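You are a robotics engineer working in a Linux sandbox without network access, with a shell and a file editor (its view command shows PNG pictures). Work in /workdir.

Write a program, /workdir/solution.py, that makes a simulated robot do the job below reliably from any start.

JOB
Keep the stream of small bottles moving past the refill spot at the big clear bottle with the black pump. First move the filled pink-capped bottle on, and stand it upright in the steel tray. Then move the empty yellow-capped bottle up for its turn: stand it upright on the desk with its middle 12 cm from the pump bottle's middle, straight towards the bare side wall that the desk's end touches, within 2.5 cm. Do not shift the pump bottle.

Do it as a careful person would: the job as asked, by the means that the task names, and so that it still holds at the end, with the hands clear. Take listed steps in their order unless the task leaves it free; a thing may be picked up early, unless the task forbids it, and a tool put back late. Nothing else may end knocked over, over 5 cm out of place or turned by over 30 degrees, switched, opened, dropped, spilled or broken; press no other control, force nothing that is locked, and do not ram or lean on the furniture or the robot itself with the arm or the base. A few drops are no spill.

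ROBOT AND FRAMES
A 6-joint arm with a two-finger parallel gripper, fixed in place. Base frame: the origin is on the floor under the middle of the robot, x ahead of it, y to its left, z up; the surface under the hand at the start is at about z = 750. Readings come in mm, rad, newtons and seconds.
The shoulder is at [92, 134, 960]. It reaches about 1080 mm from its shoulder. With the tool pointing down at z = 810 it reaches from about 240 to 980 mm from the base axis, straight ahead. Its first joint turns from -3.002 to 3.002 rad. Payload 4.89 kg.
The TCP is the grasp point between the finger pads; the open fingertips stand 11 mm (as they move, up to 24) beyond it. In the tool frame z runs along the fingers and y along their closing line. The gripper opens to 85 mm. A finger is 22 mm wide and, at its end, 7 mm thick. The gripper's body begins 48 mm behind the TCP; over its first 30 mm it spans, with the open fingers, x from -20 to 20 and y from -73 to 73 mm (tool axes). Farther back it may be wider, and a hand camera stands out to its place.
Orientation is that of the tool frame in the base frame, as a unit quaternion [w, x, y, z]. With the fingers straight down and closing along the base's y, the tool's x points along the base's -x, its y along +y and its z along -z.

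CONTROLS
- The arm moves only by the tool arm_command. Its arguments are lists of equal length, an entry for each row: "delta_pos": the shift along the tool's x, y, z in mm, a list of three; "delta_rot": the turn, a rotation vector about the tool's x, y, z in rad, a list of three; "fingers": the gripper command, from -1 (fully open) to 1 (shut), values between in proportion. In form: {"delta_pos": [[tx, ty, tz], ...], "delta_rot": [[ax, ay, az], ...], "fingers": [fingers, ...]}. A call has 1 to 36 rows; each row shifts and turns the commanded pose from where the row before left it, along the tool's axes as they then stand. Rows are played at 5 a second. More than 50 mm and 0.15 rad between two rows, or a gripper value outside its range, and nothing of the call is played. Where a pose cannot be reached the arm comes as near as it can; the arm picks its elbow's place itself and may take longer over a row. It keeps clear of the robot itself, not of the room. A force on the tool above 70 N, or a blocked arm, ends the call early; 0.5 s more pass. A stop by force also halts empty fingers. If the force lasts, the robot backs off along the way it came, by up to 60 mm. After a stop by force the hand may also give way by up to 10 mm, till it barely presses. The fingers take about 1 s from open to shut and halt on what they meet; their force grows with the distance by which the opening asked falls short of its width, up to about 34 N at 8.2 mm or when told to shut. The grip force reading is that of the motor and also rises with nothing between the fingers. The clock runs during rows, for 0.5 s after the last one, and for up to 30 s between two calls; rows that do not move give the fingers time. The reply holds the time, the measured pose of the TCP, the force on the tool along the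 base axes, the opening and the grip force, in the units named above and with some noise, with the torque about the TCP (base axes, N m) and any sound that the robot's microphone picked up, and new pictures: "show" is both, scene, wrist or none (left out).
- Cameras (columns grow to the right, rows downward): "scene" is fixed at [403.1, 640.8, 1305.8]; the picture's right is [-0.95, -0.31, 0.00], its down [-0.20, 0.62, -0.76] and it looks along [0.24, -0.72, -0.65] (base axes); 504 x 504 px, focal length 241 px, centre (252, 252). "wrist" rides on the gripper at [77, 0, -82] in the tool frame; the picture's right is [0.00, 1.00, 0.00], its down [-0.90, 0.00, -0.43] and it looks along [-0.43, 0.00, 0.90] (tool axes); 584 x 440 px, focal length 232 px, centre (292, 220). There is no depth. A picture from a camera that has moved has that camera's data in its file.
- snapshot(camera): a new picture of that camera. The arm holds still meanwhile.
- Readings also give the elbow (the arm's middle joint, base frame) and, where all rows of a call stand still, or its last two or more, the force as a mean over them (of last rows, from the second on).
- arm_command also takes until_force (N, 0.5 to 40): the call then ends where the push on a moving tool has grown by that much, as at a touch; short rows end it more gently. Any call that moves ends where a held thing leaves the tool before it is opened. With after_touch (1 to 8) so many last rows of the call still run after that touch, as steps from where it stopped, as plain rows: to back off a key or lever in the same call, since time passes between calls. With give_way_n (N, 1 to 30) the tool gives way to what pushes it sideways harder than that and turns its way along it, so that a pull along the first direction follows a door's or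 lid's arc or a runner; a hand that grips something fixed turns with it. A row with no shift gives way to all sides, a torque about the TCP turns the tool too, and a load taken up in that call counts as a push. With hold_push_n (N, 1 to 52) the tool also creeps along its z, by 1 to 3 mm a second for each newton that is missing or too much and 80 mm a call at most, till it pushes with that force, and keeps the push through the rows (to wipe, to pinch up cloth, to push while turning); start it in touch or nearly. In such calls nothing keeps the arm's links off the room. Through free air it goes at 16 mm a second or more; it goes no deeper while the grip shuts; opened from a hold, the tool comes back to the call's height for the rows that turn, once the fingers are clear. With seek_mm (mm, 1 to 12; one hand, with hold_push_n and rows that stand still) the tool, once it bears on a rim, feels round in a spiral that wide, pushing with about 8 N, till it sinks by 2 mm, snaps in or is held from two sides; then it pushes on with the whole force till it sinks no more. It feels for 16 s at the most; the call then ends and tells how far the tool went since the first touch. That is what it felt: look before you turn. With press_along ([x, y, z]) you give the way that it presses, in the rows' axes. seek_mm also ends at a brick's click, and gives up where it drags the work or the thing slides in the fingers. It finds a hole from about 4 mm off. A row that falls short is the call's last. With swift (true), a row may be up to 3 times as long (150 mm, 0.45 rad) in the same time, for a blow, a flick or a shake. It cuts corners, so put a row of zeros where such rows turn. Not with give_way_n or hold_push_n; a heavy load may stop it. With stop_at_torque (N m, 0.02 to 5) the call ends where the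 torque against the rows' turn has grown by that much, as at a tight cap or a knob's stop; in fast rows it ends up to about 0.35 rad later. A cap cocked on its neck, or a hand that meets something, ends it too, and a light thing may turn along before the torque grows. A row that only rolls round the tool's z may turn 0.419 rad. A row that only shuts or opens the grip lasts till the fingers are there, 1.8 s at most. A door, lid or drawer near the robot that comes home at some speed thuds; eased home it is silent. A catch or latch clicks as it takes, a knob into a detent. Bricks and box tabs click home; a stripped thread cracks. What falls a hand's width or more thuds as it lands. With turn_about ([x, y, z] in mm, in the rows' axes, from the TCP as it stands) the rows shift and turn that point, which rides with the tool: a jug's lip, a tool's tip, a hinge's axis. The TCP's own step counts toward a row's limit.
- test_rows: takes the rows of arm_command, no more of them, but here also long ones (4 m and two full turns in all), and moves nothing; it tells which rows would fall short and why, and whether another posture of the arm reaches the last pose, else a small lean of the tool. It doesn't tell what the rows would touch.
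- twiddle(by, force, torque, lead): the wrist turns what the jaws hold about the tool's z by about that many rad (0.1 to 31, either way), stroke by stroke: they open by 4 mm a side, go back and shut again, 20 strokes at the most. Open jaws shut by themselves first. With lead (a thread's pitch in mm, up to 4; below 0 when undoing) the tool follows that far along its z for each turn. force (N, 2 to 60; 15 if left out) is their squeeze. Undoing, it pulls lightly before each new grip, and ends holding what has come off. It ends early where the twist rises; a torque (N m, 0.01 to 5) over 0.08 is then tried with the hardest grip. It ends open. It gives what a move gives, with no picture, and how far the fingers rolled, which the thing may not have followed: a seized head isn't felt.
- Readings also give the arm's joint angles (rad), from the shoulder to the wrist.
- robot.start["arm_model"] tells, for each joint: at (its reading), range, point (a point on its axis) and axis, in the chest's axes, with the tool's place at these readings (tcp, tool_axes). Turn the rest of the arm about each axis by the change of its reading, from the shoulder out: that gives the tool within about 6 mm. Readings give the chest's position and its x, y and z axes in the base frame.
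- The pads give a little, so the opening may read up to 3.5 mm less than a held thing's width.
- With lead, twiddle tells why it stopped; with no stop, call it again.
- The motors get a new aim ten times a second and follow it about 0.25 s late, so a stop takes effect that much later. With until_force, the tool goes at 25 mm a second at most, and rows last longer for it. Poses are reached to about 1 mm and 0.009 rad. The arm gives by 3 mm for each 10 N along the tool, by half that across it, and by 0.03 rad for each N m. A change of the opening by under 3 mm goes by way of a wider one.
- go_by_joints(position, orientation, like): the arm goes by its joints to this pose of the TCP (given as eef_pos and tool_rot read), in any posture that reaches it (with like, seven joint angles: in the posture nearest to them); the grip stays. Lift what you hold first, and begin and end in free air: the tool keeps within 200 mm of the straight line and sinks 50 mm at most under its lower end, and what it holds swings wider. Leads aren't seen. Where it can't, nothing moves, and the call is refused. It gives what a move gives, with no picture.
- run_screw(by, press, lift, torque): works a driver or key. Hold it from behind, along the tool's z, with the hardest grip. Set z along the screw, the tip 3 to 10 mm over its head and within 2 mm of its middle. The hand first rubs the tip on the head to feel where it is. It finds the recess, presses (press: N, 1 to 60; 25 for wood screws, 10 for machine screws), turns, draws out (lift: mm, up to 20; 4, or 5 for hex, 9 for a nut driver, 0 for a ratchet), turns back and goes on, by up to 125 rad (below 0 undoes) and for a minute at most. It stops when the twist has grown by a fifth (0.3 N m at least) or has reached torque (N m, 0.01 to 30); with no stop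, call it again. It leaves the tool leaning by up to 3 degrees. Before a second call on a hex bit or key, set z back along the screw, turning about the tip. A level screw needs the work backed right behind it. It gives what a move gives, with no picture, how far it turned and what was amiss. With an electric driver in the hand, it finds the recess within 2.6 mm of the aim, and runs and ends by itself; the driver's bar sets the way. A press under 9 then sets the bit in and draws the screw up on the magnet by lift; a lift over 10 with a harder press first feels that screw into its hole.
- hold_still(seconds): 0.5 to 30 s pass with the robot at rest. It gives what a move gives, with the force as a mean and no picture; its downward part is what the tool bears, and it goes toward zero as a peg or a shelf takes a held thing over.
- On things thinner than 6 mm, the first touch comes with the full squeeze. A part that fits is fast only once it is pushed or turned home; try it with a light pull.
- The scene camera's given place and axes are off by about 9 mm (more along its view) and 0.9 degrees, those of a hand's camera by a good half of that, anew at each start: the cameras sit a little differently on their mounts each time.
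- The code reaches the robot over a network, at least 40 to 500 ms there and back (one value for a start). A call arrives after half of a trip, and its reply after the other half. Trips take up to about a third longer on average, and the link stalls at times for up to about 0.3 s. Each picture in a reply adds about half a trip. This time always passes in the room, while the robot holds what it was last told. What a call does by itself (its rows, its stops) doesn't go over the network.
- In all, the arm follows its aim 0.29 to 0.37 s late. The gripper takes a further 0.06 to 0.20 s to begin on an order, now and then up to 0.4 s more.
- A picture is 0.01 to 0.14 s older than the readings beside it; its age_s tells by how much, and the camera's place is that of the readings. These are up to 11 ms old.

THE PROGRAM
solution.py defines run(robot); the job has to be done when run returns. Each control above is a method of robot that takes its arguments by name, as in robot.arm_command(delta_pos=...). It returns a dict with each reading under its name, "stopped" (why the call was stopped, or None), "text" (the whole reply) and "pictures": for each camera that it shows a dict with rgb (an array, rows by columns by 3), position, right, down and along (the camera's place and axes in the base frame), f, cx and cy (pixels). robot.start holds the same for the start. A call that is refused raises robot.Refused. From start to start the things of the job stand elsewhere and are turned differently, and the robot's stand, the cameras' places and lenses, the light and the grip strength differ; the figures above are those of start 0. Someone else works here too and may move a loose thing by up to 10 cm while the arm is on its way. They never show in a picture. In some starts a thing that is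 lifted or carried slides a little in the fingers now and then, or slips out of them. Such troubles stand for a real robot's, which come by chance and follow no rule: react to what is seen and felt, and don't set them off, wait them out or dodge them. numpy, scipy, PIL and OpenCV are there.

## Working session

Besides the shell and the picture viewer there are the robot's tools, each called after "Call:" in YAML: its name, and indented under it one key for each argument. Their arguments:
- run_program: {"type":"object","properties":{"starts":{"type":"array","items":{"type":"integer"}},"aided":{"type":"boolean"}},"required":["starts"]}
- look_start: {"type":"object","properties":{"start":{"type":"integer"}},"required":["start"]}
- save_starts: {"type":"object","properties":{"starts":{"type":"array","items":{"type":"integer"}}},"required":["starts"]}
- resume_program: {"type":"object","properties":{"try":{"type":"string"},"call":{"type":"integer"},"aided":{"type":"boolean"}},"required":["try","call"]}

Start 0 reads:
time: 0.0
eef_pos: [560.0, 18.4, 1017.0]
tool_rot: [0.0, 0.0, 1.0, 0.0]
contact_force: [-0.3, -0.2, 0.2]
moment: [0.0, 0.05, 0.0]
width: 85.2
gripper_force: 0.0
joint angles: [-0.234, 0.026, 0.0, 1.871, 1.897, 1.571, -0.234]
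elbow: [69.7, 5.4, 1382.4]
chest position: [-0.2, -0.1, 960.1]
chest axes: [[1.0, 0.0, 0.0], [0.0, 1.0, 0.0], [0.0, 0.0, 1.0]]
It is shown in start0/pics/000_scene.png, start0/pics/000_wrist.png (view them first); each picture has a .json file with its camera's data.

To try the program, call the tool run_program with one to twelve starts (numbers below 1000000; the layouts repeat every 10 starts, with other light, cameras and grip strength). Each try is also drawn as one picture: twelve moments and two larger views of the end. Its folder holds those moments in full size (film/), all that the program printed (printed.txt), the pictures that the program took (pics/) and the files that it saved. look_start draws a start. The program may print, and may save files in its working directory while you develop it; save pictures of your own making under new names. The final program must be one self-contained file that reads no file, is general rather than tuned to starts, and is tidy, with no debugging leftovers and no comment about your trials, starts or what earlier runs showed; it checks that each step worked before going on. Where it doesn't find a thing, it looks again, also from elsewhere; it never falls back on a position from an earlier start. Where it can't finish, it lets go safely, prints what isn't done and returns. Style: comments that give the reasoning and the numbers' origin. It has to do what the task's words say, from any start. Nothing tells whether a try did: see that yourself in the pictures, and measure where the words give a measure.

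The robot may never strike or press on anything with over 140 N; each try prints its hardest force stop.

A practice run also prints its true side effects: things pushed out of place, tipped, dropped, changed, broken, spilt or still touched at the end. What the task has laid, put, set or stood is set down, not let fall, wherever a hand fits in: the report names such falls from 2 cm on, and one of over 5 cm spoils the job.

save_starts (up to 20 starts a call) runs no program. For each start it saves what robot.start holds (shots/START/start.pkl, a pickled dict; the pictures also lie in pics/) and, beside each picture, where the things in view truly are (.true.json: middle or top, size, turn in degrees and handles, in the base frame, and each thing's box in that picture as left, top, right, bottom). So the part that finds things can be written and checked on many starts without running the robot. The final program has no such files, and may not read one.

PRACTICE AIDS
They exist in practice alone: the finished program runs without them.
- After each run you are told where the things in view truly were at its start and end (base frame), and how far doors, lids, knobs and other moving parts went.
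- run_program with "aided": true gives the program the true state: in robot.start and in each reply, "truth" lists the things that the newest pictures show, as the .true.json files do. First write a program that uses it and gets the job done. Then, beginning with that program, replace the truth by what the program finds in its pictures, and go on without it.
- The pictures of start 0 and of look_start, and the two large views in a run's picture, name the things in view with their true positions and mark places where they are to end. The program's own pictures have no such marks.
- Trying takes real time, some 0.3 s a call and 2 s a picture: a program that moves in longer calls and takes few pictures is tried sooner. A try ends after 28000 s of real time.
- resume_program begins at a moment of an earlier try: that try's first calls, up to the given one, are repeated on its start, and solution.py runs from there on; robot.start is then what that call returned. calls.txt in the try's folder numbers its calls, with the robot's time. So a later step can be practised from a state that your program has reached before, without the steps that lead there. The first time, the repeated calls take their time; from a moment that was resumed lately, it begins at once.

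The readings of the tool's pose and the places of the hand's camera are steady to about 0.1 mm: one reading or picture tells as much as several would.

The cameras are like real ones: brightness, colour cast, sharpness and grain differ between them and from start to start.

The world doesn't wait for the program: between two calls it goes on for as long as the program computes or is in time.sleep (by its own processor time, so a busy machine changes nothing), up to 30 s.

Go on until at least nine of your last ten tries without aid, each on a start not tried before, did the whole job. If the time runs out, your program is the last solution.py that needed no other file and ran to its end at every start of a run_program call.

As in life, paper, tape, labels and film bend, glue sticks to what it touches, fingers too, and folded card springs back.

```bash
cd /workdir; ls -laR . | head -50; cat start0/pics/*.json; nproc; python3 -V
```

```text
.:
total 16
drwxr-xr-x  4 agent agent 4096 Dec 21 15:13 .
drwxr-xr-x 22 root  root  4096 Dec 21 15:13 ..
drwxr-xr-x  2 agent agent 4096 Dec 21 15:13 pics
drwxr-xr-x  3 agent agent 4096 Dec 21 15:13 start0

./pics:
total 8
drwxr-xr-x 2 agent agent 4096 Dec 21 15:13 .
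drwxr-xr-x 4 agent agent 4096 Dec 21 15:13 ..

./start0:
total 12
drwxr-xr-x 3 agent agent 4096 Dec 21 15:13 .
drwxr-xr-x 4 agent agent 4096 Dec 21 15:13 ..
drwxr-xr-x 2 agent agent 4096 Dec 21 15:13 pics

./start0/pics:
total 684
drwxr-xr-x 2 agent agent   4096 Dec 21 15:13 .
drwxr-xr-x 3 agent agent   4096 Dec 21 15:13 ..
-rw-r--r-- 1 agent agent    196 Jan  1  1970 000_scene.json
-rw-r--r-- 1 agent agent 380949 Jan  1  1970 000_scene.png
-rw-r--r-- 1 agent agent    190 Jan  1  1970 000_wrist.json
-rw-r--r-- 1 agent agent 297786 Jan  1  1970 000_wrist.png
{"position": [403.1, 640.8, 1305.8], "right": [-0.9502, -0.3117, 0.0], "down": [-0.204, 0.6218, -0.7561], "along": [0.2357, -0.7185, -0.6544], "f": 241.2, "cx": 252.0, "cy": 252.0, "age_s": 0.082}{"position": [483.4, 18.5, 1098.9], "right": [0.0005, 1.0, -0.0013], "down": [0.9024, 0.0, 0.4308], "along": [0.4308, -0.0014, -0.9024], "f": 231.8, "cx": 292.0, "cy": 220.0, "age_s": 0.023}2
Python 3.13.15
```

View /workdir/start0/pics/000_scene.png

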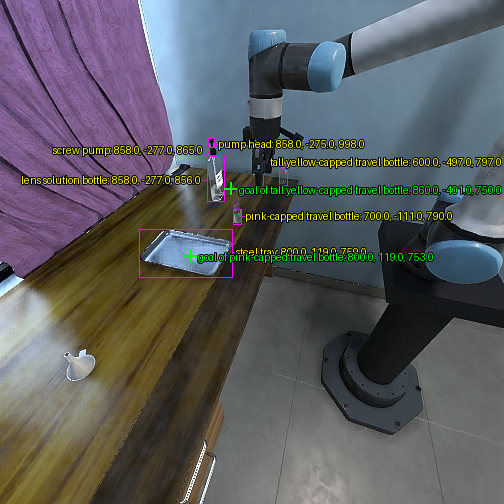

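View /workdir/start0/pics/000_wrist.png

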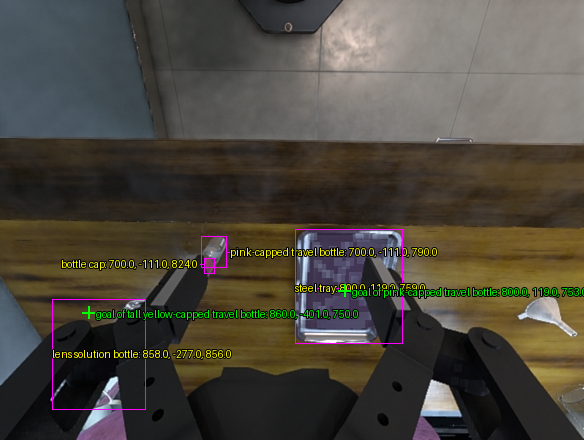

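Call:
save_starts:
  starts: [0,1,2,3,4,5,6,7,8,9,10,11,12,13,14,15,16,17,18,19]

```text
shots/0: start.pkl, pics/000_scene.true.json, pics/000_wrist.true.json
shots/1: start.pkl, pics/000_scene.true.json, pics/000_wrist.true.json
shots/2: start.pkl, pics/000_scene.true.json, pics/000_wrist.true.json
shots/3: start.pkl, pics/000_scene.true.json, pics/000_wrist.true.json
shots/4: start.pkl, pics/000_scene.true.json, pics/000_wrist.true.json
shots/5: start.pkl, pics/000_scene.true.json, pics/000_wrist.true.json
shots/6: start.pkl, pics/000_scene.true.json, pics/000_wrist.true.json
shots/7: start.pkl, pics/000_scene.true.json, pics/000_wrist.true.json
shots/8: start.pkl, pics/000_scene.true.json, pics/000_wrist.true.json
shots/9: start.pkl, pics/000_scene.true.json, pics/000_wrist.true.json
shots/10: start.pkl, pics/000_scene.true.json, pics/000_wrist.true.json
shots/11: start.pkl, pics/000_scene.true.json, pics/000_wrist.true.json
shots/12: start.pkl, pics/000_scene.true.json, pics/000_wrist.true.json
shots/13: start.pkl, pics/000_scene.true.json, pics/000_wrist.true.json
shots/14: start.pkl, pics/000_scene.true.json, pics/000_wrist.true.json
shots/15: start.pkl, pics/000_scene.true.json, pics/000_wrist.true.json
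shots/16: start.pkl, pics/000_scene.true.json, pics/000_wrist.true.json
shots/17: start.pkl, pics/000_scene.true.json, pics/000_wrist.true.json
shots/18: start.pkl, pics/000_scene.true.json, pics/000_wrist.true.json
shots/19: start.pkl, pics/000_scene.true.json, pics/000_wrist.true.json
```

```bash
cd /workdir; ls -R shots/0; cat shots/0/pics/*.true.json; python3 -c "
import pickle
s=pickle.load(open('shots/0/start.pkl','rb'))
for k,v in s.items():
    if k!='pictures': print(k,':',v)
for k,v in s['pictures'].items(): print(k,{a:(b if a!='rgb' else b.shape) for a,b in v.items()})
"; pip list 2>/dev/null
```

```text
shots/0:
pics
start.pkl

shots/0/pics:
000_scene.json
000_scene.png
000_scene.true.json
000_wrist.json
000_wrist.png
000_wrist.true.json
{"time_s": 0.0, "things": [{"name": "pink-capped travel bottle", "centre": [700.0, -111.0, 790.0], "size": [28.0, 28.0, 80.0], "yaw": -90.0, "tilt": 0, "foot_top_z": [750.0, 830.0], "box": [233, 209, 241, 224]}, {"name": "steel tray", "top": [800.0, 119.0, 753.0], "size": [240.0, 140.0], "yaw": -2.0}, {"name": "tall yellow-capped travel bottle", "centre": [600.0, -497.0, 797.0], "size": [35.0, 35.0, 94.0], "yaw": -79.0, "tilt": 0, "foot_top_z": [750.0, 843.0], "box": [279, 169, 287, 185]}, {"name": "desk top", "top": [860.0, -20.0, 750.0], "size": [1000.0, 580.0], "yaw": -90.0}, {"name": "lens solution bottle", "centre": [858.0, -277.0, 856.0], "size": [82.0, 43.0, 212.0], "yaw": -83.0, "tilt": 0, "foot_top_z": [750.0, 962.0], "box": [207, 155, 224, 201]}, {"name": "bottle cap", "centre": [700.0, -111.0, 824.0], "size": [23.0, 23.0, 20.0], "yaw": -90.0, "tilt": 0, "foot_top_z": [814.0, 834.0]}, {"name": "steel tray", "centre": [800.0, 119.0, 759.0], "size": [270.0, 170.0, 18.0], "yaw": 0.0, "tilt": 0, "foot_top_z": [750.0,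 768.0], "box": [139, 229, 232, 277]}, {"name": "pump head", "centre": [858.0, -275.0, 998.0], "moves": "slides", "axis": [0.0, 0.0, -1.0], "now": -0.0, "shut_open": [0.0, 13.0], "box": [208, 138, 214, 147]}, {"name": "screw pump", "centre": [858.0, -277.0, 865.0], "size": [31.0, 31.0, 216.0], "yaw": -83.0, "tilt": 0, "foot_top_z": [757.0, 973.0], "box": [209, 147, 217, 156]}]}{"time_s": 0.0, "things": [{"name": "pink-capped travel bottle", "centre": [700.0, -111.0, 790.0], "size": [28.0, 28.0, 80.0], "yaw": -90.0, "tilt": 0, "foot_top_z": [750.0, 830.0], "box": [201, 236, 226, 267]}, {"name": "steel tray", "top": [800.0, 119.0, 753.0], "size": [240.0, 140.0], "yaw": -2.0}, {"name": "tall yellow-capped travel bottle", "centre": [600.0, -497.0, 797.0], "size": [35.0, 35.0, 94.0], "yaw": -79.0, "tilt": 0, "foot_top_z": [750.0, 843.0]}, {"name": "desk top", "top": [860.0, -20.0, 750.0], "size": [1000.0, 580.0], "yaw": -90.0}, {"name": "lens solution bottle", "centre": [858.0, -277.0, 856.0], "size": [82.0, 43.0, 212.0], "yaw": -83.0, "tilt": 0, "foot_top_z": [750.0, 962.0], "box": [52, 299, 145, 409]}, {"name": "bottle cap", "centre": [700.0, -111.0, 824.0], "size": [23.0, 23.0, 20.0], "yaw": -90.0, "tilt": 0, "foot_top_z": [814.0, 834.0], "box": [204, 258, 214, 273]}, {"name": "steel tray", "centre": [800.0, 119.0, 759.0], "size": [270.0, 170.0, 18.0], "yaw": 0.0, "tilt": 0, "foot_top_z": [750.0, 768.0], "box": [295, 229, 402, 343]}, {"name": "pump head", "centre": [858.0, -275.0, 998.0], "moves": "slides", "axis": [0.0, 0.0, -1.0], "now": -0.0, "shut_open": [0.0, 13.0]}, {"name": "screw pump", "centre": [858.0, -277.0, 865.0], "size": [31.0, 31.0, 216.0], "yaw": -83.0, "tilt": 0, "foot_top_z": [757.0, 973.0]}]}stopped : None
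text : time: 0.0
eef_pos: [560.0, 18.4, 1017.0]
tool_rot: [0.0, 0.0, 1.0, 0.0]
contact_force: [-0.3, -0.2, 0.2]
moment: [0.0, 0.05, 0.0]
width: 85.2
gripper_force: 0.0
joint angles: [-0.234, 0.026, 0.0, 1.871, 1.897, 1.571, -0.234]
elbow: [69.7, 5.4, 1382.4]
chest position: [-0.2, -0.1, 960.1]
chest axes: [[1.0, 0.0, 0.0], [0.0, 1.0, 0.0], [0.0, 0.0, 1.0]]
time : 0.0
eef_pos : [560.0, 18.4, 1017.0]
tool_rot : [0.0, 0.0, 1.0, 0.0]
contact_force : [-0.3, -0.2, 0.2]
moment : [0.0, 0.05, 0.0]
width : 85.2
gripper_force : 0.0
joint angles : [-0.234, 0.026, 0.0, 1.871, 1.897, 1.571, -0.234]
elbow : [69.7, 5.4, 1382.4]
chest position : [-0.2, -0.1, 960.1]
chest axes : [[1.0, 0.0, 0.0], [0.0, 1.0, 0.0], [0.0, 0.0, 1.0]]
arm_model : {'at': [-0.23405, 0.02566, 0.0, 1.87152, 1.89717, 1.5708, -0.23335], 'range': [[-2.96706, 2.96706], [-1.65806, 1.95477], [0.0, 0.0], [0.03491, 2.86234], [-1.15192, 4.76475], [-2.96706, 2.96706], [-3.05433, 3.05433]], 'point': [[60.0, 0.0, 0.0], [92.0, 134.2, 0.0], [92.0, 134.2, 0.0], [72.2, 4.3, 424.9], [433.4, -81.8, 299.2], [462.9, 41.7, 299.2], [560.1, 18.5, 199.2]], 'axis': [[0.0, 0.0, 1.0], [0.2319, 0.9727, 0.0], [0.0, 0.0, 0.0], [0.2319, 0.9727, 0.0], [-0.2319, -0.9727, 0.0], [-0.9727, 0.2319, 0.0], [0.0, 0.0, -1.0]], 'slides': [False, False, False, False, False, False, False], 'tcp': [560.1, 18.5, 57.1], 'tool_axes': [[-1.0, 0.0006, 0.0], [0.0006, 1.0, 0.0], [0.0, 0.0, -1.0]]}
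scene {'position': array([ 403.1,  640.8, 1305.8]), 'right': array([-0.9502, -0.3117,  0.    ]), 'down': array([-0.204 ,  0.6218, -0.7561]), 'along': array([ 0.2357, -0.7185, -0.6544]), 'f': 241.2, 'cx': 252.0, 'cy': 252.0, 'age_s': 0.082, 'rgb': (504, 504, 3)}
wrist {'position': array([ 483.4,   18.5, 1098.9]), 'right': array([ 5.0e-04,  1.0e+00, -1.3e-03]), 'down': array([0.9024, 0.    , 0.4308]), 'along': array([ 0.4308, -0.0014, -0.9024]), 'f': 231.8, 'cx': 292.0, 'cy': 220.0, 'age_s': 0.023, 'rgb': (440, 584, 3)}
```

```bash
cd /workdir; cat > dev_list.py <<'E'
import pickle,json
from PIL import Image
import numpy as np
for i in range(20):
    s=pickle.load(open(f'shots/{i}/start.pkl','rb'))
    t=json.load(open(f'shots/{i}/pics/000_scene.true.json'))['things']
    t2=json.load(open(f'shots/{i}/pics/000_wrist.true.json'))['things']
    print('---',i,s['eef_pos'],s['tool_rot'],s['chest position'],s['pictures']['scene']['position'],s['pictures']['scene']['along'],s['pictures']['scene']['f'],s['pictures']['wrist']['f'],s['pictures']['scene']['rgb'].shape,s['pictures']['wrist']['rgb'].shape)
    seen=set()
    for x in t+t2:
        k=(x['name'],'top' in x)
        if k in seen: continue
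        seen.add(k)
        if x['name'] in('pump head','screw pump'): continue
        print('   ',x['name'],x.get('centre',x.get('top')),x.get('size'),x.get('yaw'),x.get('box'))
for n,rng in (('a',range(0,6)),('b',range(6,12)),('c',range(12,18))):
  for cam in('scene','wrist'):
    ims=[pickle.load(open(f'shots/{i}/start.pkl','rb'))['pictures'][cam]['rgb'] for i in rng]
    Image.fromarray(np.vstack([np.hstack(ims[:3]),np.hstack(ims[3:])])).save(f'pics/m_{cam}_{n}.png')
E
python3 dev_list.py
```

```text
--- 0 [560.0, 18.4, 1017.0] [0.0, 0.0, 1.0, 0.0] [-0.2, -0.1, 960.1] [ 403.1  640.8 1305.8] [ 0.2357 -0.7185 -0.6544] 241.2 231.8 (504, 504, 3) (440, 584, 3)
    pink-capped travel bottle [700.0, -111.0, 790.0] [28.0, 28.0, 80.0] -90.0 [233, 209, 241, 224]
    steel tray [800.0, 119.0, 753.0] [240.0, 140.0] -2.0 None
    tall yellow-capped travel bottle [600.0, -497.0, 797.0] [35.0, 35.0, 94.0] -79.0 [279, 169, 287, 185]
    desk top [860.0, -20.0, 750.0] [1000.0, 580.0] -90.0 None
    lens solution bottle [858.0, -277.0, 856.0] [82.0, 43.0, 212.0] -83.0 [207, 155, 224, 201]
    bottle cap [700.0, -111.0, 824.0] [23.0, 23.0, 20.0] -90.0 None
    steel tray [800.0, 119.0, 759.0] [270.0, 170.0, 18.0] 0.0 [139, 229, 232, 277]
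--- 1 [418.1, 248.3, 1041.3] [0.0, 0.0, 1.0, 0.0] [-0.1, 0.1, 960.1] [ 401.3  493.1 1303.5] [ 0.0995 -0.5389 -0.8365] 189.8 231.8 (504, 504, 3) (440, 584, 3)
    pink-capped travel bottle [728.0, 70.0, 790.0] [28.0, 28.0, 80.0] -90.0 [177, 213, 189, 228]
    steel tray [828.0, 300.0, 753.0] [240.0, 140.0] -2.0 None
    tall yellow-capped travel bottle [697.0, -203.0, 797.0] [35.0, 35.0, 94.0] 21.0 [208, 166, 218, 184]
    desk top [960.0, -20.0, 750.0] [1000.0, 580.0] -90.0 None
    lens solution bottle [886.0, -96.0, 856.0] [82.0, 43.0, 212.0] -83.0 [139, 146, 172, 197]
    pink flip lid [728.0, 70.0, 837.0] None None [175, 206, 183, 211]
    bottle cap [728.0, 70.0, 824.0] [23.0, 23.0, 20.0] -90.0 [176, 209, 184, 216]
--- 2 [481.0, -245.8, 985.8] [0.0, 0.0, 1.0, 0.0] [-0.2, 0.0, 960.0] [  56.2  642.5 1305.9] [ 0.4835 -0.5857 -0.6505] 203.9 231.8 (504, 504, 3) (440, 584, 3)
    pink-capped travel bottle [750.0, 188.0, 790.0] [28.0, 28.0, 80.0] -90.0 [198, 221, 206, 234]
    steel tray [850.0, 418.0, 753.0] [240.0, 140.0] -2.0 None
    tall yellow-capped travel bottle [688.0, -88.0, 797.0] [35.0, 35.0, 94.0] 161.0 [247, 201, 254, 215]
    desk top [910.0, 30.0, 750.0] [1000.0, 580.0] -90.0 None
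    lens solution bottle [908.0, 22.0, 856.0] [82.0, 43.0, 212.0] -83.0 [196, 175, 214, 212]
--- 3 [328.3, 313.0, 992.6] [0.0, 0.001, 1.0, 0.0] [0.0, 0.1, 959.9] [ 400.7  644.2 1462.8] [ 0.053  -0.451  -0.8909] 192.9 231.8 (504, 504, 3) (440, 584, 3)
    pink-capped travel bottle [782.0, 120.0, 790.0] [28.0, 28.0, 80.0] -90.0 [180, 205, 190, 217]
    steel tray [882.0, 350.0, 753.0] [240.0, 140.0] -2.0 None
    tall yellow-capped travel bottle [653.0, -80.0, 797.0] [35.0, 35.0, 94.0] 124.0 [217, 173, 226, 188]
    desk top [910.0, 30.0, 750.0] [1000.0, 580.0] -90.0 None
    lens solution bottle [940.0, -46.0, 856.0] [82.0, 43.0, 212.0] -83.0 [144, 149, 171, 192]
--- 4 [413.2, 213.7, 966.2] [0.0, 0.0, 1.0, 0.0] [0.1, 0.2, 960.1] [ 407.4  643.4 1466.1] [ 0.5761 -0.5173 -0.6328] 204.1 231.8 (504, 504, 3) (440, 584, 3)
    pink-capped travel bottle [700.0, -93.0, 790.0] [28.0, 28.0, 80.0] -90.0 [324, 262, 333, 274]
    steel tray [800.0, 137.0, 753.0] [240.0, 140.0] -2.0 None
    tall yellow-capped travel bottle [584.0, -384.0, 797.0] [35.0, 35.0, 94.0] -13.0 [373, 244, 386, 259]
    desk top [860.0, -20.0, 750.0] [1000.0, 580.0] -90.0 None
    lens solution bottle [858.0, -259.0, 856.0] [82.0, 43.0, 212.0] -83.0 [314, 213, 331, 247]
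    steel tray [800.0, 137.0, 759.0] [270.0, 170.0, 18.0] 0.0 [248, 260, 315, 311]
--- 5 [456.0, -323.8, 1011.2] [0.0, 0.0, 1.0, 0.0] [-0.2, 0.1, 959.9] [ 227.3  493.2 1306.1] [ 0.5659 -0.5333 -0.6288] 233.7 231.8 (504, 504, 3) (440, 584, 3)
    pink-capped travel bottle [814.0, 120.0, 790.0] [28.0, 28.0, 80.0] -90.0 [210, 239, 219, 255]
    steel tray [914.0, 350.0, 753.0] [240.0, 140.0] -2.0 None
    tall yellow-capped travel bottle [743.0, -220.0, 797.0] [35.0, 35.0, 94.0] 61.0 [284, 210, 293, 228]
    desk top [910.0, 30.0, 750.0] [1000.0, 580.0] -90.0 None
    lens solution bottle [972.0, -46.0, 856.0] [82.0, 43.0, 212.0] -83.0 [211, 180, 232, 225]
    yellow flip lid [743.0, -220.0, 850.0] None None None
    bottle cap [743.0, -220.0, 837.0] [23.0, 23.0, 20.0] 61.0 None
--- 6 [554.1, 105.8, 1015.7] [0.0, 0.001, 1.0, 0.0] [-0.0, 0.0, 960.0] [  54.8  643.5 1464.3] [ 0.3742 -0.5139 -0.772 ] 212.2 231.8 (504, 504, 3) (440, 584, 3)
    pink-capped travel bottle [750.0, 87.0, 790.0] [28.0, 28.0, 80.0] -90.0 [204, 201, 211, 212]
    steel tray [850.0, 317.0, 753.0] [240.0, 140.0] -2.0 None
    tall yellow-capped travel bottle [699.0, -253.0, 797.0] [35.0, 35.0, 94.0] 162.0 [252, 171, 258, 185]
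    desk top [910.0, -70.0, 750.0] [1000.0, 580.0] -90.0 None
    lens solution bottle [908.0, -79.0, 856.0] [82.0, 43.0, 212.0] -83.0 [196, 153, 215, 189]
    pink flip lid [750.0, 87.0, 837.0] None None None
    bottle cap [750.0, 87.0, 824.0] [23.0, 23.0, 20.0] -90.0 None
    yellow flip lid [699.0, -253.0, 850.0] None None None
    steel tray [850.0, 317.0, 759.0] [270.0, 170.0, 18.0] 0.0 [127, 206, 191, 249]
--- 7 [600.4, -212.1, 993.2] [0.0, 0.0, 1.0, 0.0] [-0.0, -0.1, 959.9] [ 223.5  642.9 1464.2] [ 0.2757 -0.555  -0.7848] 221.7 231.8 (504, 504, 3) (440, 584, 3)
    pink-capped travel bottle [800.0, -104.0, 790.0] [28.0, 28.0, 80.0] -90.0 [207, 183, 214, 196]
    steel tray [900.0, 126.0, 753.0] [240.0, 140.0] -2.0 None
    tall yellow-capped travel bottle [696.0, -291.0, 797.0] [35.0, 35.0, 94.0] 42.0 [243, 167, 250, 182]
    desk top [960.0, -20.0, 750.0] [1000.0, 580.0] -90.0 None
    lens solution bottle [958.0, -270.0, 856.0] [82.0, 43.0, 212.0] -83.0 [191, 134, 209, 173]
    yellow flip lid [696.0, -291.0, 850.0] None None None
    bottle cap [696.0, -291.0, 837.0] [23.0, 23.0, 20.0] 42.0 None
    pink flip lid [800.0, -104.0, 837.0] None None None
--- 8 [352.5, -274.2, 989.8] [0.0, 0.0, 1.0, 0.0] [0.1, 0.0, 960.1] [ 223.7  640.3 1306.8] [ 0.2926 -0.76   -0.5803] 195.6 231.8 (504, 504, 3) (440, 584, 3)
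    pink-capped travel bottle [700.0, 80.0, 790.0] [28.0, 28.0, 80.0] -90.0 [193, 250, 201, 263]
    steel tray [800.0, 310.0, 753.0] [240.0, 140.0] -2.0 None
    tall yellow-capped travel bottle [663.0, -371.0, 797.0] [35.0, 35.0, 94.0] 3.0 [241, 210, 247, 223]
    desk top [860.0, 30.0, 750.0] [1000.0, 580.0] -90.0 None
    lens solution bottle [858.0, -86.0, 856.0] [82.0, 43.0, 212.0] -83.0 [178, 203, 196, 241]
    yellow flip lid [663.0, -371.0, 850.0] None None None
    bottle cap [663.0, -371.0, 837.0] [23.0, 23.0, 20.0] 3.0 None
--- 9 [557.2, 61.9, 1055.1] [0.0, 0.0, 1.0, 0.0] [0.2, -0.1, 959.9] [  57.8  493.3 1306.6] [ 0.6101 -0.5218 -0.5963] 216.3 231.8 (504, 504, 3) (440, 584, 3)
    pink-capped travel bottle [832.0, 20.0, 790.0] [28.0, 28.0, 80.0] -90.0 [224, 223, 231, 235]
    steel tray [932.0, 250.0, 753.0] [240.0, 140.0] -2.0 None
    tall yellow-capped travel bottle [778.0, -419.0, 797.0] [35.0, 35.0, 94.0] -121.0 [294, 199, 301, 212]
    desk top [960.0, -70.0, 750.0] [1000.0, 580.0] -90.0 None
    lens solution bottle [990.0, -146.0, 856.0] [82.0, 43.0, 212.0] -83.0 [227, 178, 243, 215]
    pink flip lid [832.0, 20.0, 837.0] None None None
    bottle cap [832.0, 20.0, 824.0] [23.0, 23.0, 20.0] -90.0 None
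--- 10 [513.8, -209.5, 1031.0] [0.0, 0.0, 1.0, 0.0] [0.0, 0.2, 960.0] [  58.2  493.1 1467.2] [ 0.6417 -0.5331 -0.5514] 230.0 231.8 (504, 504, 3) (440, 584, 3)
    pink-capped travel bottle [700.0, -111.0, 790.0] [28.0, 28.0, 80.0] -90.0 [261, 265, 267, 277]
    steel tray [800.0, 119.0, 753.0] [240.0, 140.0] -2.0 None
    tall yellow-capped travel bottle [600.0, -497.0, 797.0] [35.0, 35.0, 94.0] -79.0 [325, 243, 334, 257]
    desk top [860.0, -20.0, 750.0] [1000.0, 580.0] -90.0 None
    lens solution bottle [858.0, -277.0, 856.0] [82.0, 43.0, 212.0] -83.0 [260, 219, 274, 253]
    pink flip lid [700.0, -111.0, 837.0] None None None
    bottle cap [700.0, -111.0, 824.0] [23.0, 23.0, 20.0] -90.0 None
    yellow flip lid [600.0, -497.0, 850.0] None None None
--- 11 [480.2, -209.9, 967.8] [0.0, 0.0, 1.0, -0.001] [0.2, 0.0, 960.0] [ 224.1  640.6 1306.5] [ 0.3219 -0.7311 -0.6015] 234.4 231.8 (504, 504, 3) (440, 584, 3)
    pink-capped travel bottle [728.0, 70.0, 790.0] [28.0, 28.0, 80.0] -90.0 [190, 239, 200, 254]
    steel tray [828.0, 300.0, 753.0] [240.0, 140.0] -2.0 None
    tall yellow-capped travel bottle [697.0, -203.0, 797.0] [35.0, 35.0, 94.0] 21.0 [231, 208, 239, 224]
    desk top [960.0, -20.0, 750.0] [1000.0, 580.0] -90.0 None
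    lens solution bottle [886.0, -96.0, 856.0] [82.0, 43.0, 212.0] -83.0 [174, 184, 195, 229]
    yellow flip lid [697.0, -203.0, 850.0] None None None
    bottle cap [697.0, -203.0, 837.0] [23.0, 23.0, 20.0] 21.0 None
--- 12 [381.9, -299.4, 997.5] [0.0, 0.0, 1.0, 0.0] [0.3, 0.0, 960.0] [ 226.8  641.7 1307.2] [ 0.5295 -0.6486 -0.5467] 197.6 231.8 (504, 504, 3) (440, 584, 3)
    pink-capped travel bottle [750.0, 188.0, 790.0] [28.0, 28.0, 80.0] -90.0 [222, 262, 229, 275]
    steel tray [850.0, 418.0, 753.0] [240.0, 140.0] -2.0 None
    tall yellow-capped travel bottle [688.0, -88.0, 797.0] [35.0, 35.0, 94.0] 161.0 [268, 239, 275, 253]
    desk top [910.0, 30.0, 750.0] [1000.0, 580.0] -90.0 None
    lens solution bottle [908.0, 22.0, 856.0] [82.0, 43.0, 212.0] -83.0 [217, 214, 233, 250]
--- 13 [559.8, -109.0, 951.5] [0.0, 0.0, 1.0, 0.0] [-0.1, 0.2, 959.9] [ 406.   642.6 1305.7] [ 0.4715 -0.5815 -0.663 ] 196.0 231.8 (504, 504, 3) (440, 584, 3)
    pink-capped travel bottle [782.0, 120.0, 790.0] [28.0, 28.0, 80.0] -90.0 [258, 239, 265, 252]
    steel tray [882.0, 350.0, 753.0] [240.0, 140.0] -2.0 None
    tall yellow-capped travel bottle [653.0, -80.0, 797.0] [35.0, 35.0, 94.0] 124.0 [306, 226, 316, 243]
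    desk top [910.0, 30.0, 750.0] [1000.0, 580.0] -90.0 None
    lens solution bottle [940.0, -46.0, 856.0] [82.0, 43.0, 212.0] -83.0 [250, 186, 264, 226]
    yellow flip lid [653.0, -80.0, 850.0] None None None
    bottle cap [653.0, -80.0, 837.0] [23.0, 23.0, 20.0] 124.0 None
--- 14 [417.2, 251.6, 1027.4] [0.0, 0.0, 1.0, 0.0] [0.2, -0.1, 960.0] [ 404.4  643.1 1464.3] [ 0.3468 -0.5386 -0.7679] 257.1 231.8 (504, 504, 3) (440, 584, 3)
    pink-capped travel bottle [700.0, -93.0, 790.0] [28.0, 28.0, 80.0] -90.0 [281, 207, 289, 221]
    steel tray [800.0, 137.0, 753.0] [240.0, 140.0] -2.0 None
    tall yellow-capped travel bottle [584.0, -384.0, 797.0] [35.0, 35.0, 94.0] -13.0 [332, 177, 344, 194]
    desk top [860.0, -20.0, 750.0] [1000.0, 580.0] -90.0 None
    lens solution bottle [858.0, -259.0, 856.0] [82.0, 43.0, 212.0] -83.0 [264, 148, 280, 191]
--- 15 [560.0, 23.6, 1028.3] [0.0, 0.0, 1.0, 0.0] [0.1, -0.1, 959.9] [  59.6  642.7 1469.9] [ 0.7462 -0.5719 -0.3408] 194.8 231.8 (504, 504, 3) (440, 584, 3)
    pink-capped travel bottle [814.0, 120.0, 790.0] [28.0, 28.0, 80.0] -90.0 [239, 309, 245, 319]
    steel tray [914.0, 350.0, 753.0] [240.0, 140.0] -2.0 None
    tall yellow-capped travel bottle [743.0, -220.0, 797.0] [35.0, 35.0, 94.0] 61.0 [289, 291, 295, 303]
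    desk top [910.0, 30.0, 750.0] [1000.0, 580.0] -90.0 None
    lens solution bottle [972.0, -46.0, 856.0] [82.0, 43.0, 212.0] -83.0 [242, 270, 254, 299]
    pink flip lid [814.0, 120.0, 837.0] None None None
    bottle cap [814.0, 120.0, 824.0] [23.0, 23.0, 20.0] -90.0 None
    yellow flip lid [743.0, -220.0, 850.0] None None None
--- 16 [606.2, -149.4, 1058.6] [0.0, 0.0, 1.0, 0.0] [-0.1, -0.0, 959.8] [ 227.8  493.8 1306.3] [ 0.6111 -0.4865 -0.6244] 246.4 231.8 (504, 504, 3) (440, 584, 3)
    pink-capped travel bottle [750.0, 87.0, 790.0] [28.0, 28.0, 80.0] -90.0 [244, 243, 253, 260]
    steel tray [850.0, 317.0, 753.0] [240.0, 140.0] -2.0 None
    tall yellow-capped travel bottle [699.0, -253.0, 797.0] [35.0, 35.0, 94.0] 162.0 [319, 213, 331, 232]
    desk top [910.0, -70.0, 750.0] [1000.0, 580.0] -90.0 None
    lens solution bottle [908.0, -79.0, 856.0] [82.0, 43.0, 212.0] -83.0 [247, 177, 267, 227]
    yellow flip lid [699.0, -253.0, 850.0] None None None
    bottle cap [699.0, -253.0, 837.0] [23.0, 23.0, 20.0] 162.0 None
    pink flip lid [750.0, 87.0, 837.0] None None [245, 235, 252, 240]
--- 17 [273.3, -378.6, 1031.2] [0.0, 0.0, 1.0, 0.0] [-0.2, -0.2, 960.0] [ 225.7  492.5 1305.6] [ 0.4489 -0.5899 -0.6712] 195.3 231.8 (504, 504, 3) (440, 584, 3)
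    pink-capped travel bottle [800.0, -104.0, 790.0] [28.0, 28.0, 80.0] -90.0 [231, 215, 237, 227]
    steel tray [900.0, 126.0, 753.0] [240.0, 140.0] -2.0 None
    tall yellow-capped travel bottle [696.0, -291.0, 797.0] [35.0, 35.0, 94.0] 42.0 [269, 204, 277, 219]
    desk top [960.0, -20.0, 750.0] [1000.0, 580.0] -90.0 None
    lens solution bottle [958.0, -270.0, 856.0] [82.0, 43.0, 212.0] -83.0 [224, 171, 239, 207]
--- 18 [610.1, 33.7, 1038.4] [0.0, 0.0, 1.0, 0.0] [-0.0, 0.0, 960.0] [ 223.3  640.1 1306.8] [ 0.2581 -0.7763 -0.5751] 192.9 231.8 (504, 504, 3) (440, 584, 3)
    pink-capped travel bottle [700.0, 80.0, 790.0] [28.0, 28.0, 80.0] -90.0 [184, 254, 193, 267]
    steel tray [800.0, 310.0, 753.0] [240.0, 140.0] -2.0 None
    tall yellow-capped travel bottle [663.0, -371.0, 797.0] [35.0, 35.0, 94.0] 3.0 [232, 213, 238, 225]
    desk top [860.0, 30.0, 750.0] [1000.0, 580.0] -90.0 None
    lens solution bottle [858.0, -86.0, 856.0] [82.0, 43.0, 212.0] -83.0 [168, 208, 188, 245]
    pink flip lid [700.0, 80.0, 837.0] None None None
    bottle cap [700.0, 80.0, 824.0] [23.0, 23.0, 20.0] -90.0 None
    steel tray [800.0, 310.0, 759.0] [270.0, 170.0, 18.0] 0.0 [85, 272, 175, 322]
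--- 19 [430.1, -323.8, 979.6] [0.0, 0.0, 1.0, 0.0] [0.0, 0.1, 960.0] [ 227.6  493.6 1306.1] [ 0.5943 -0.4992 -0.6305] 205.2 231.8 (504, 504, 3) (440, 584, 3)
    pink-capped travel bottle [832.0, 20.0, 790.0] [28.0, 28.0, 80.0] -90.0 [240, 231, 246, 244]
    steel tray [932.0, 250.0, 753.0] [240.0, 140.0] -2.0 None
    tall yellow-capped travel bottle [778.0, -419.0, 797.0] [35.0, 35.0, 94.0] -121.0 [307, 204, 316, 218]
    desk top [960.0, -70.0, 750.0] [1000.0, 580.0] -90.0 None
    lens solution bottle [990.0, -146.0, 856.0] [82.0, 43.0, 212.0] -83.0 [241, 183, 256, 221]
    yellow flip lid [778.0, -419.0, 850.0] None None None
    bottle cap [778.0, -419.0, 837.0] [23.0, 23.0, 20.0] -121.0 None
```

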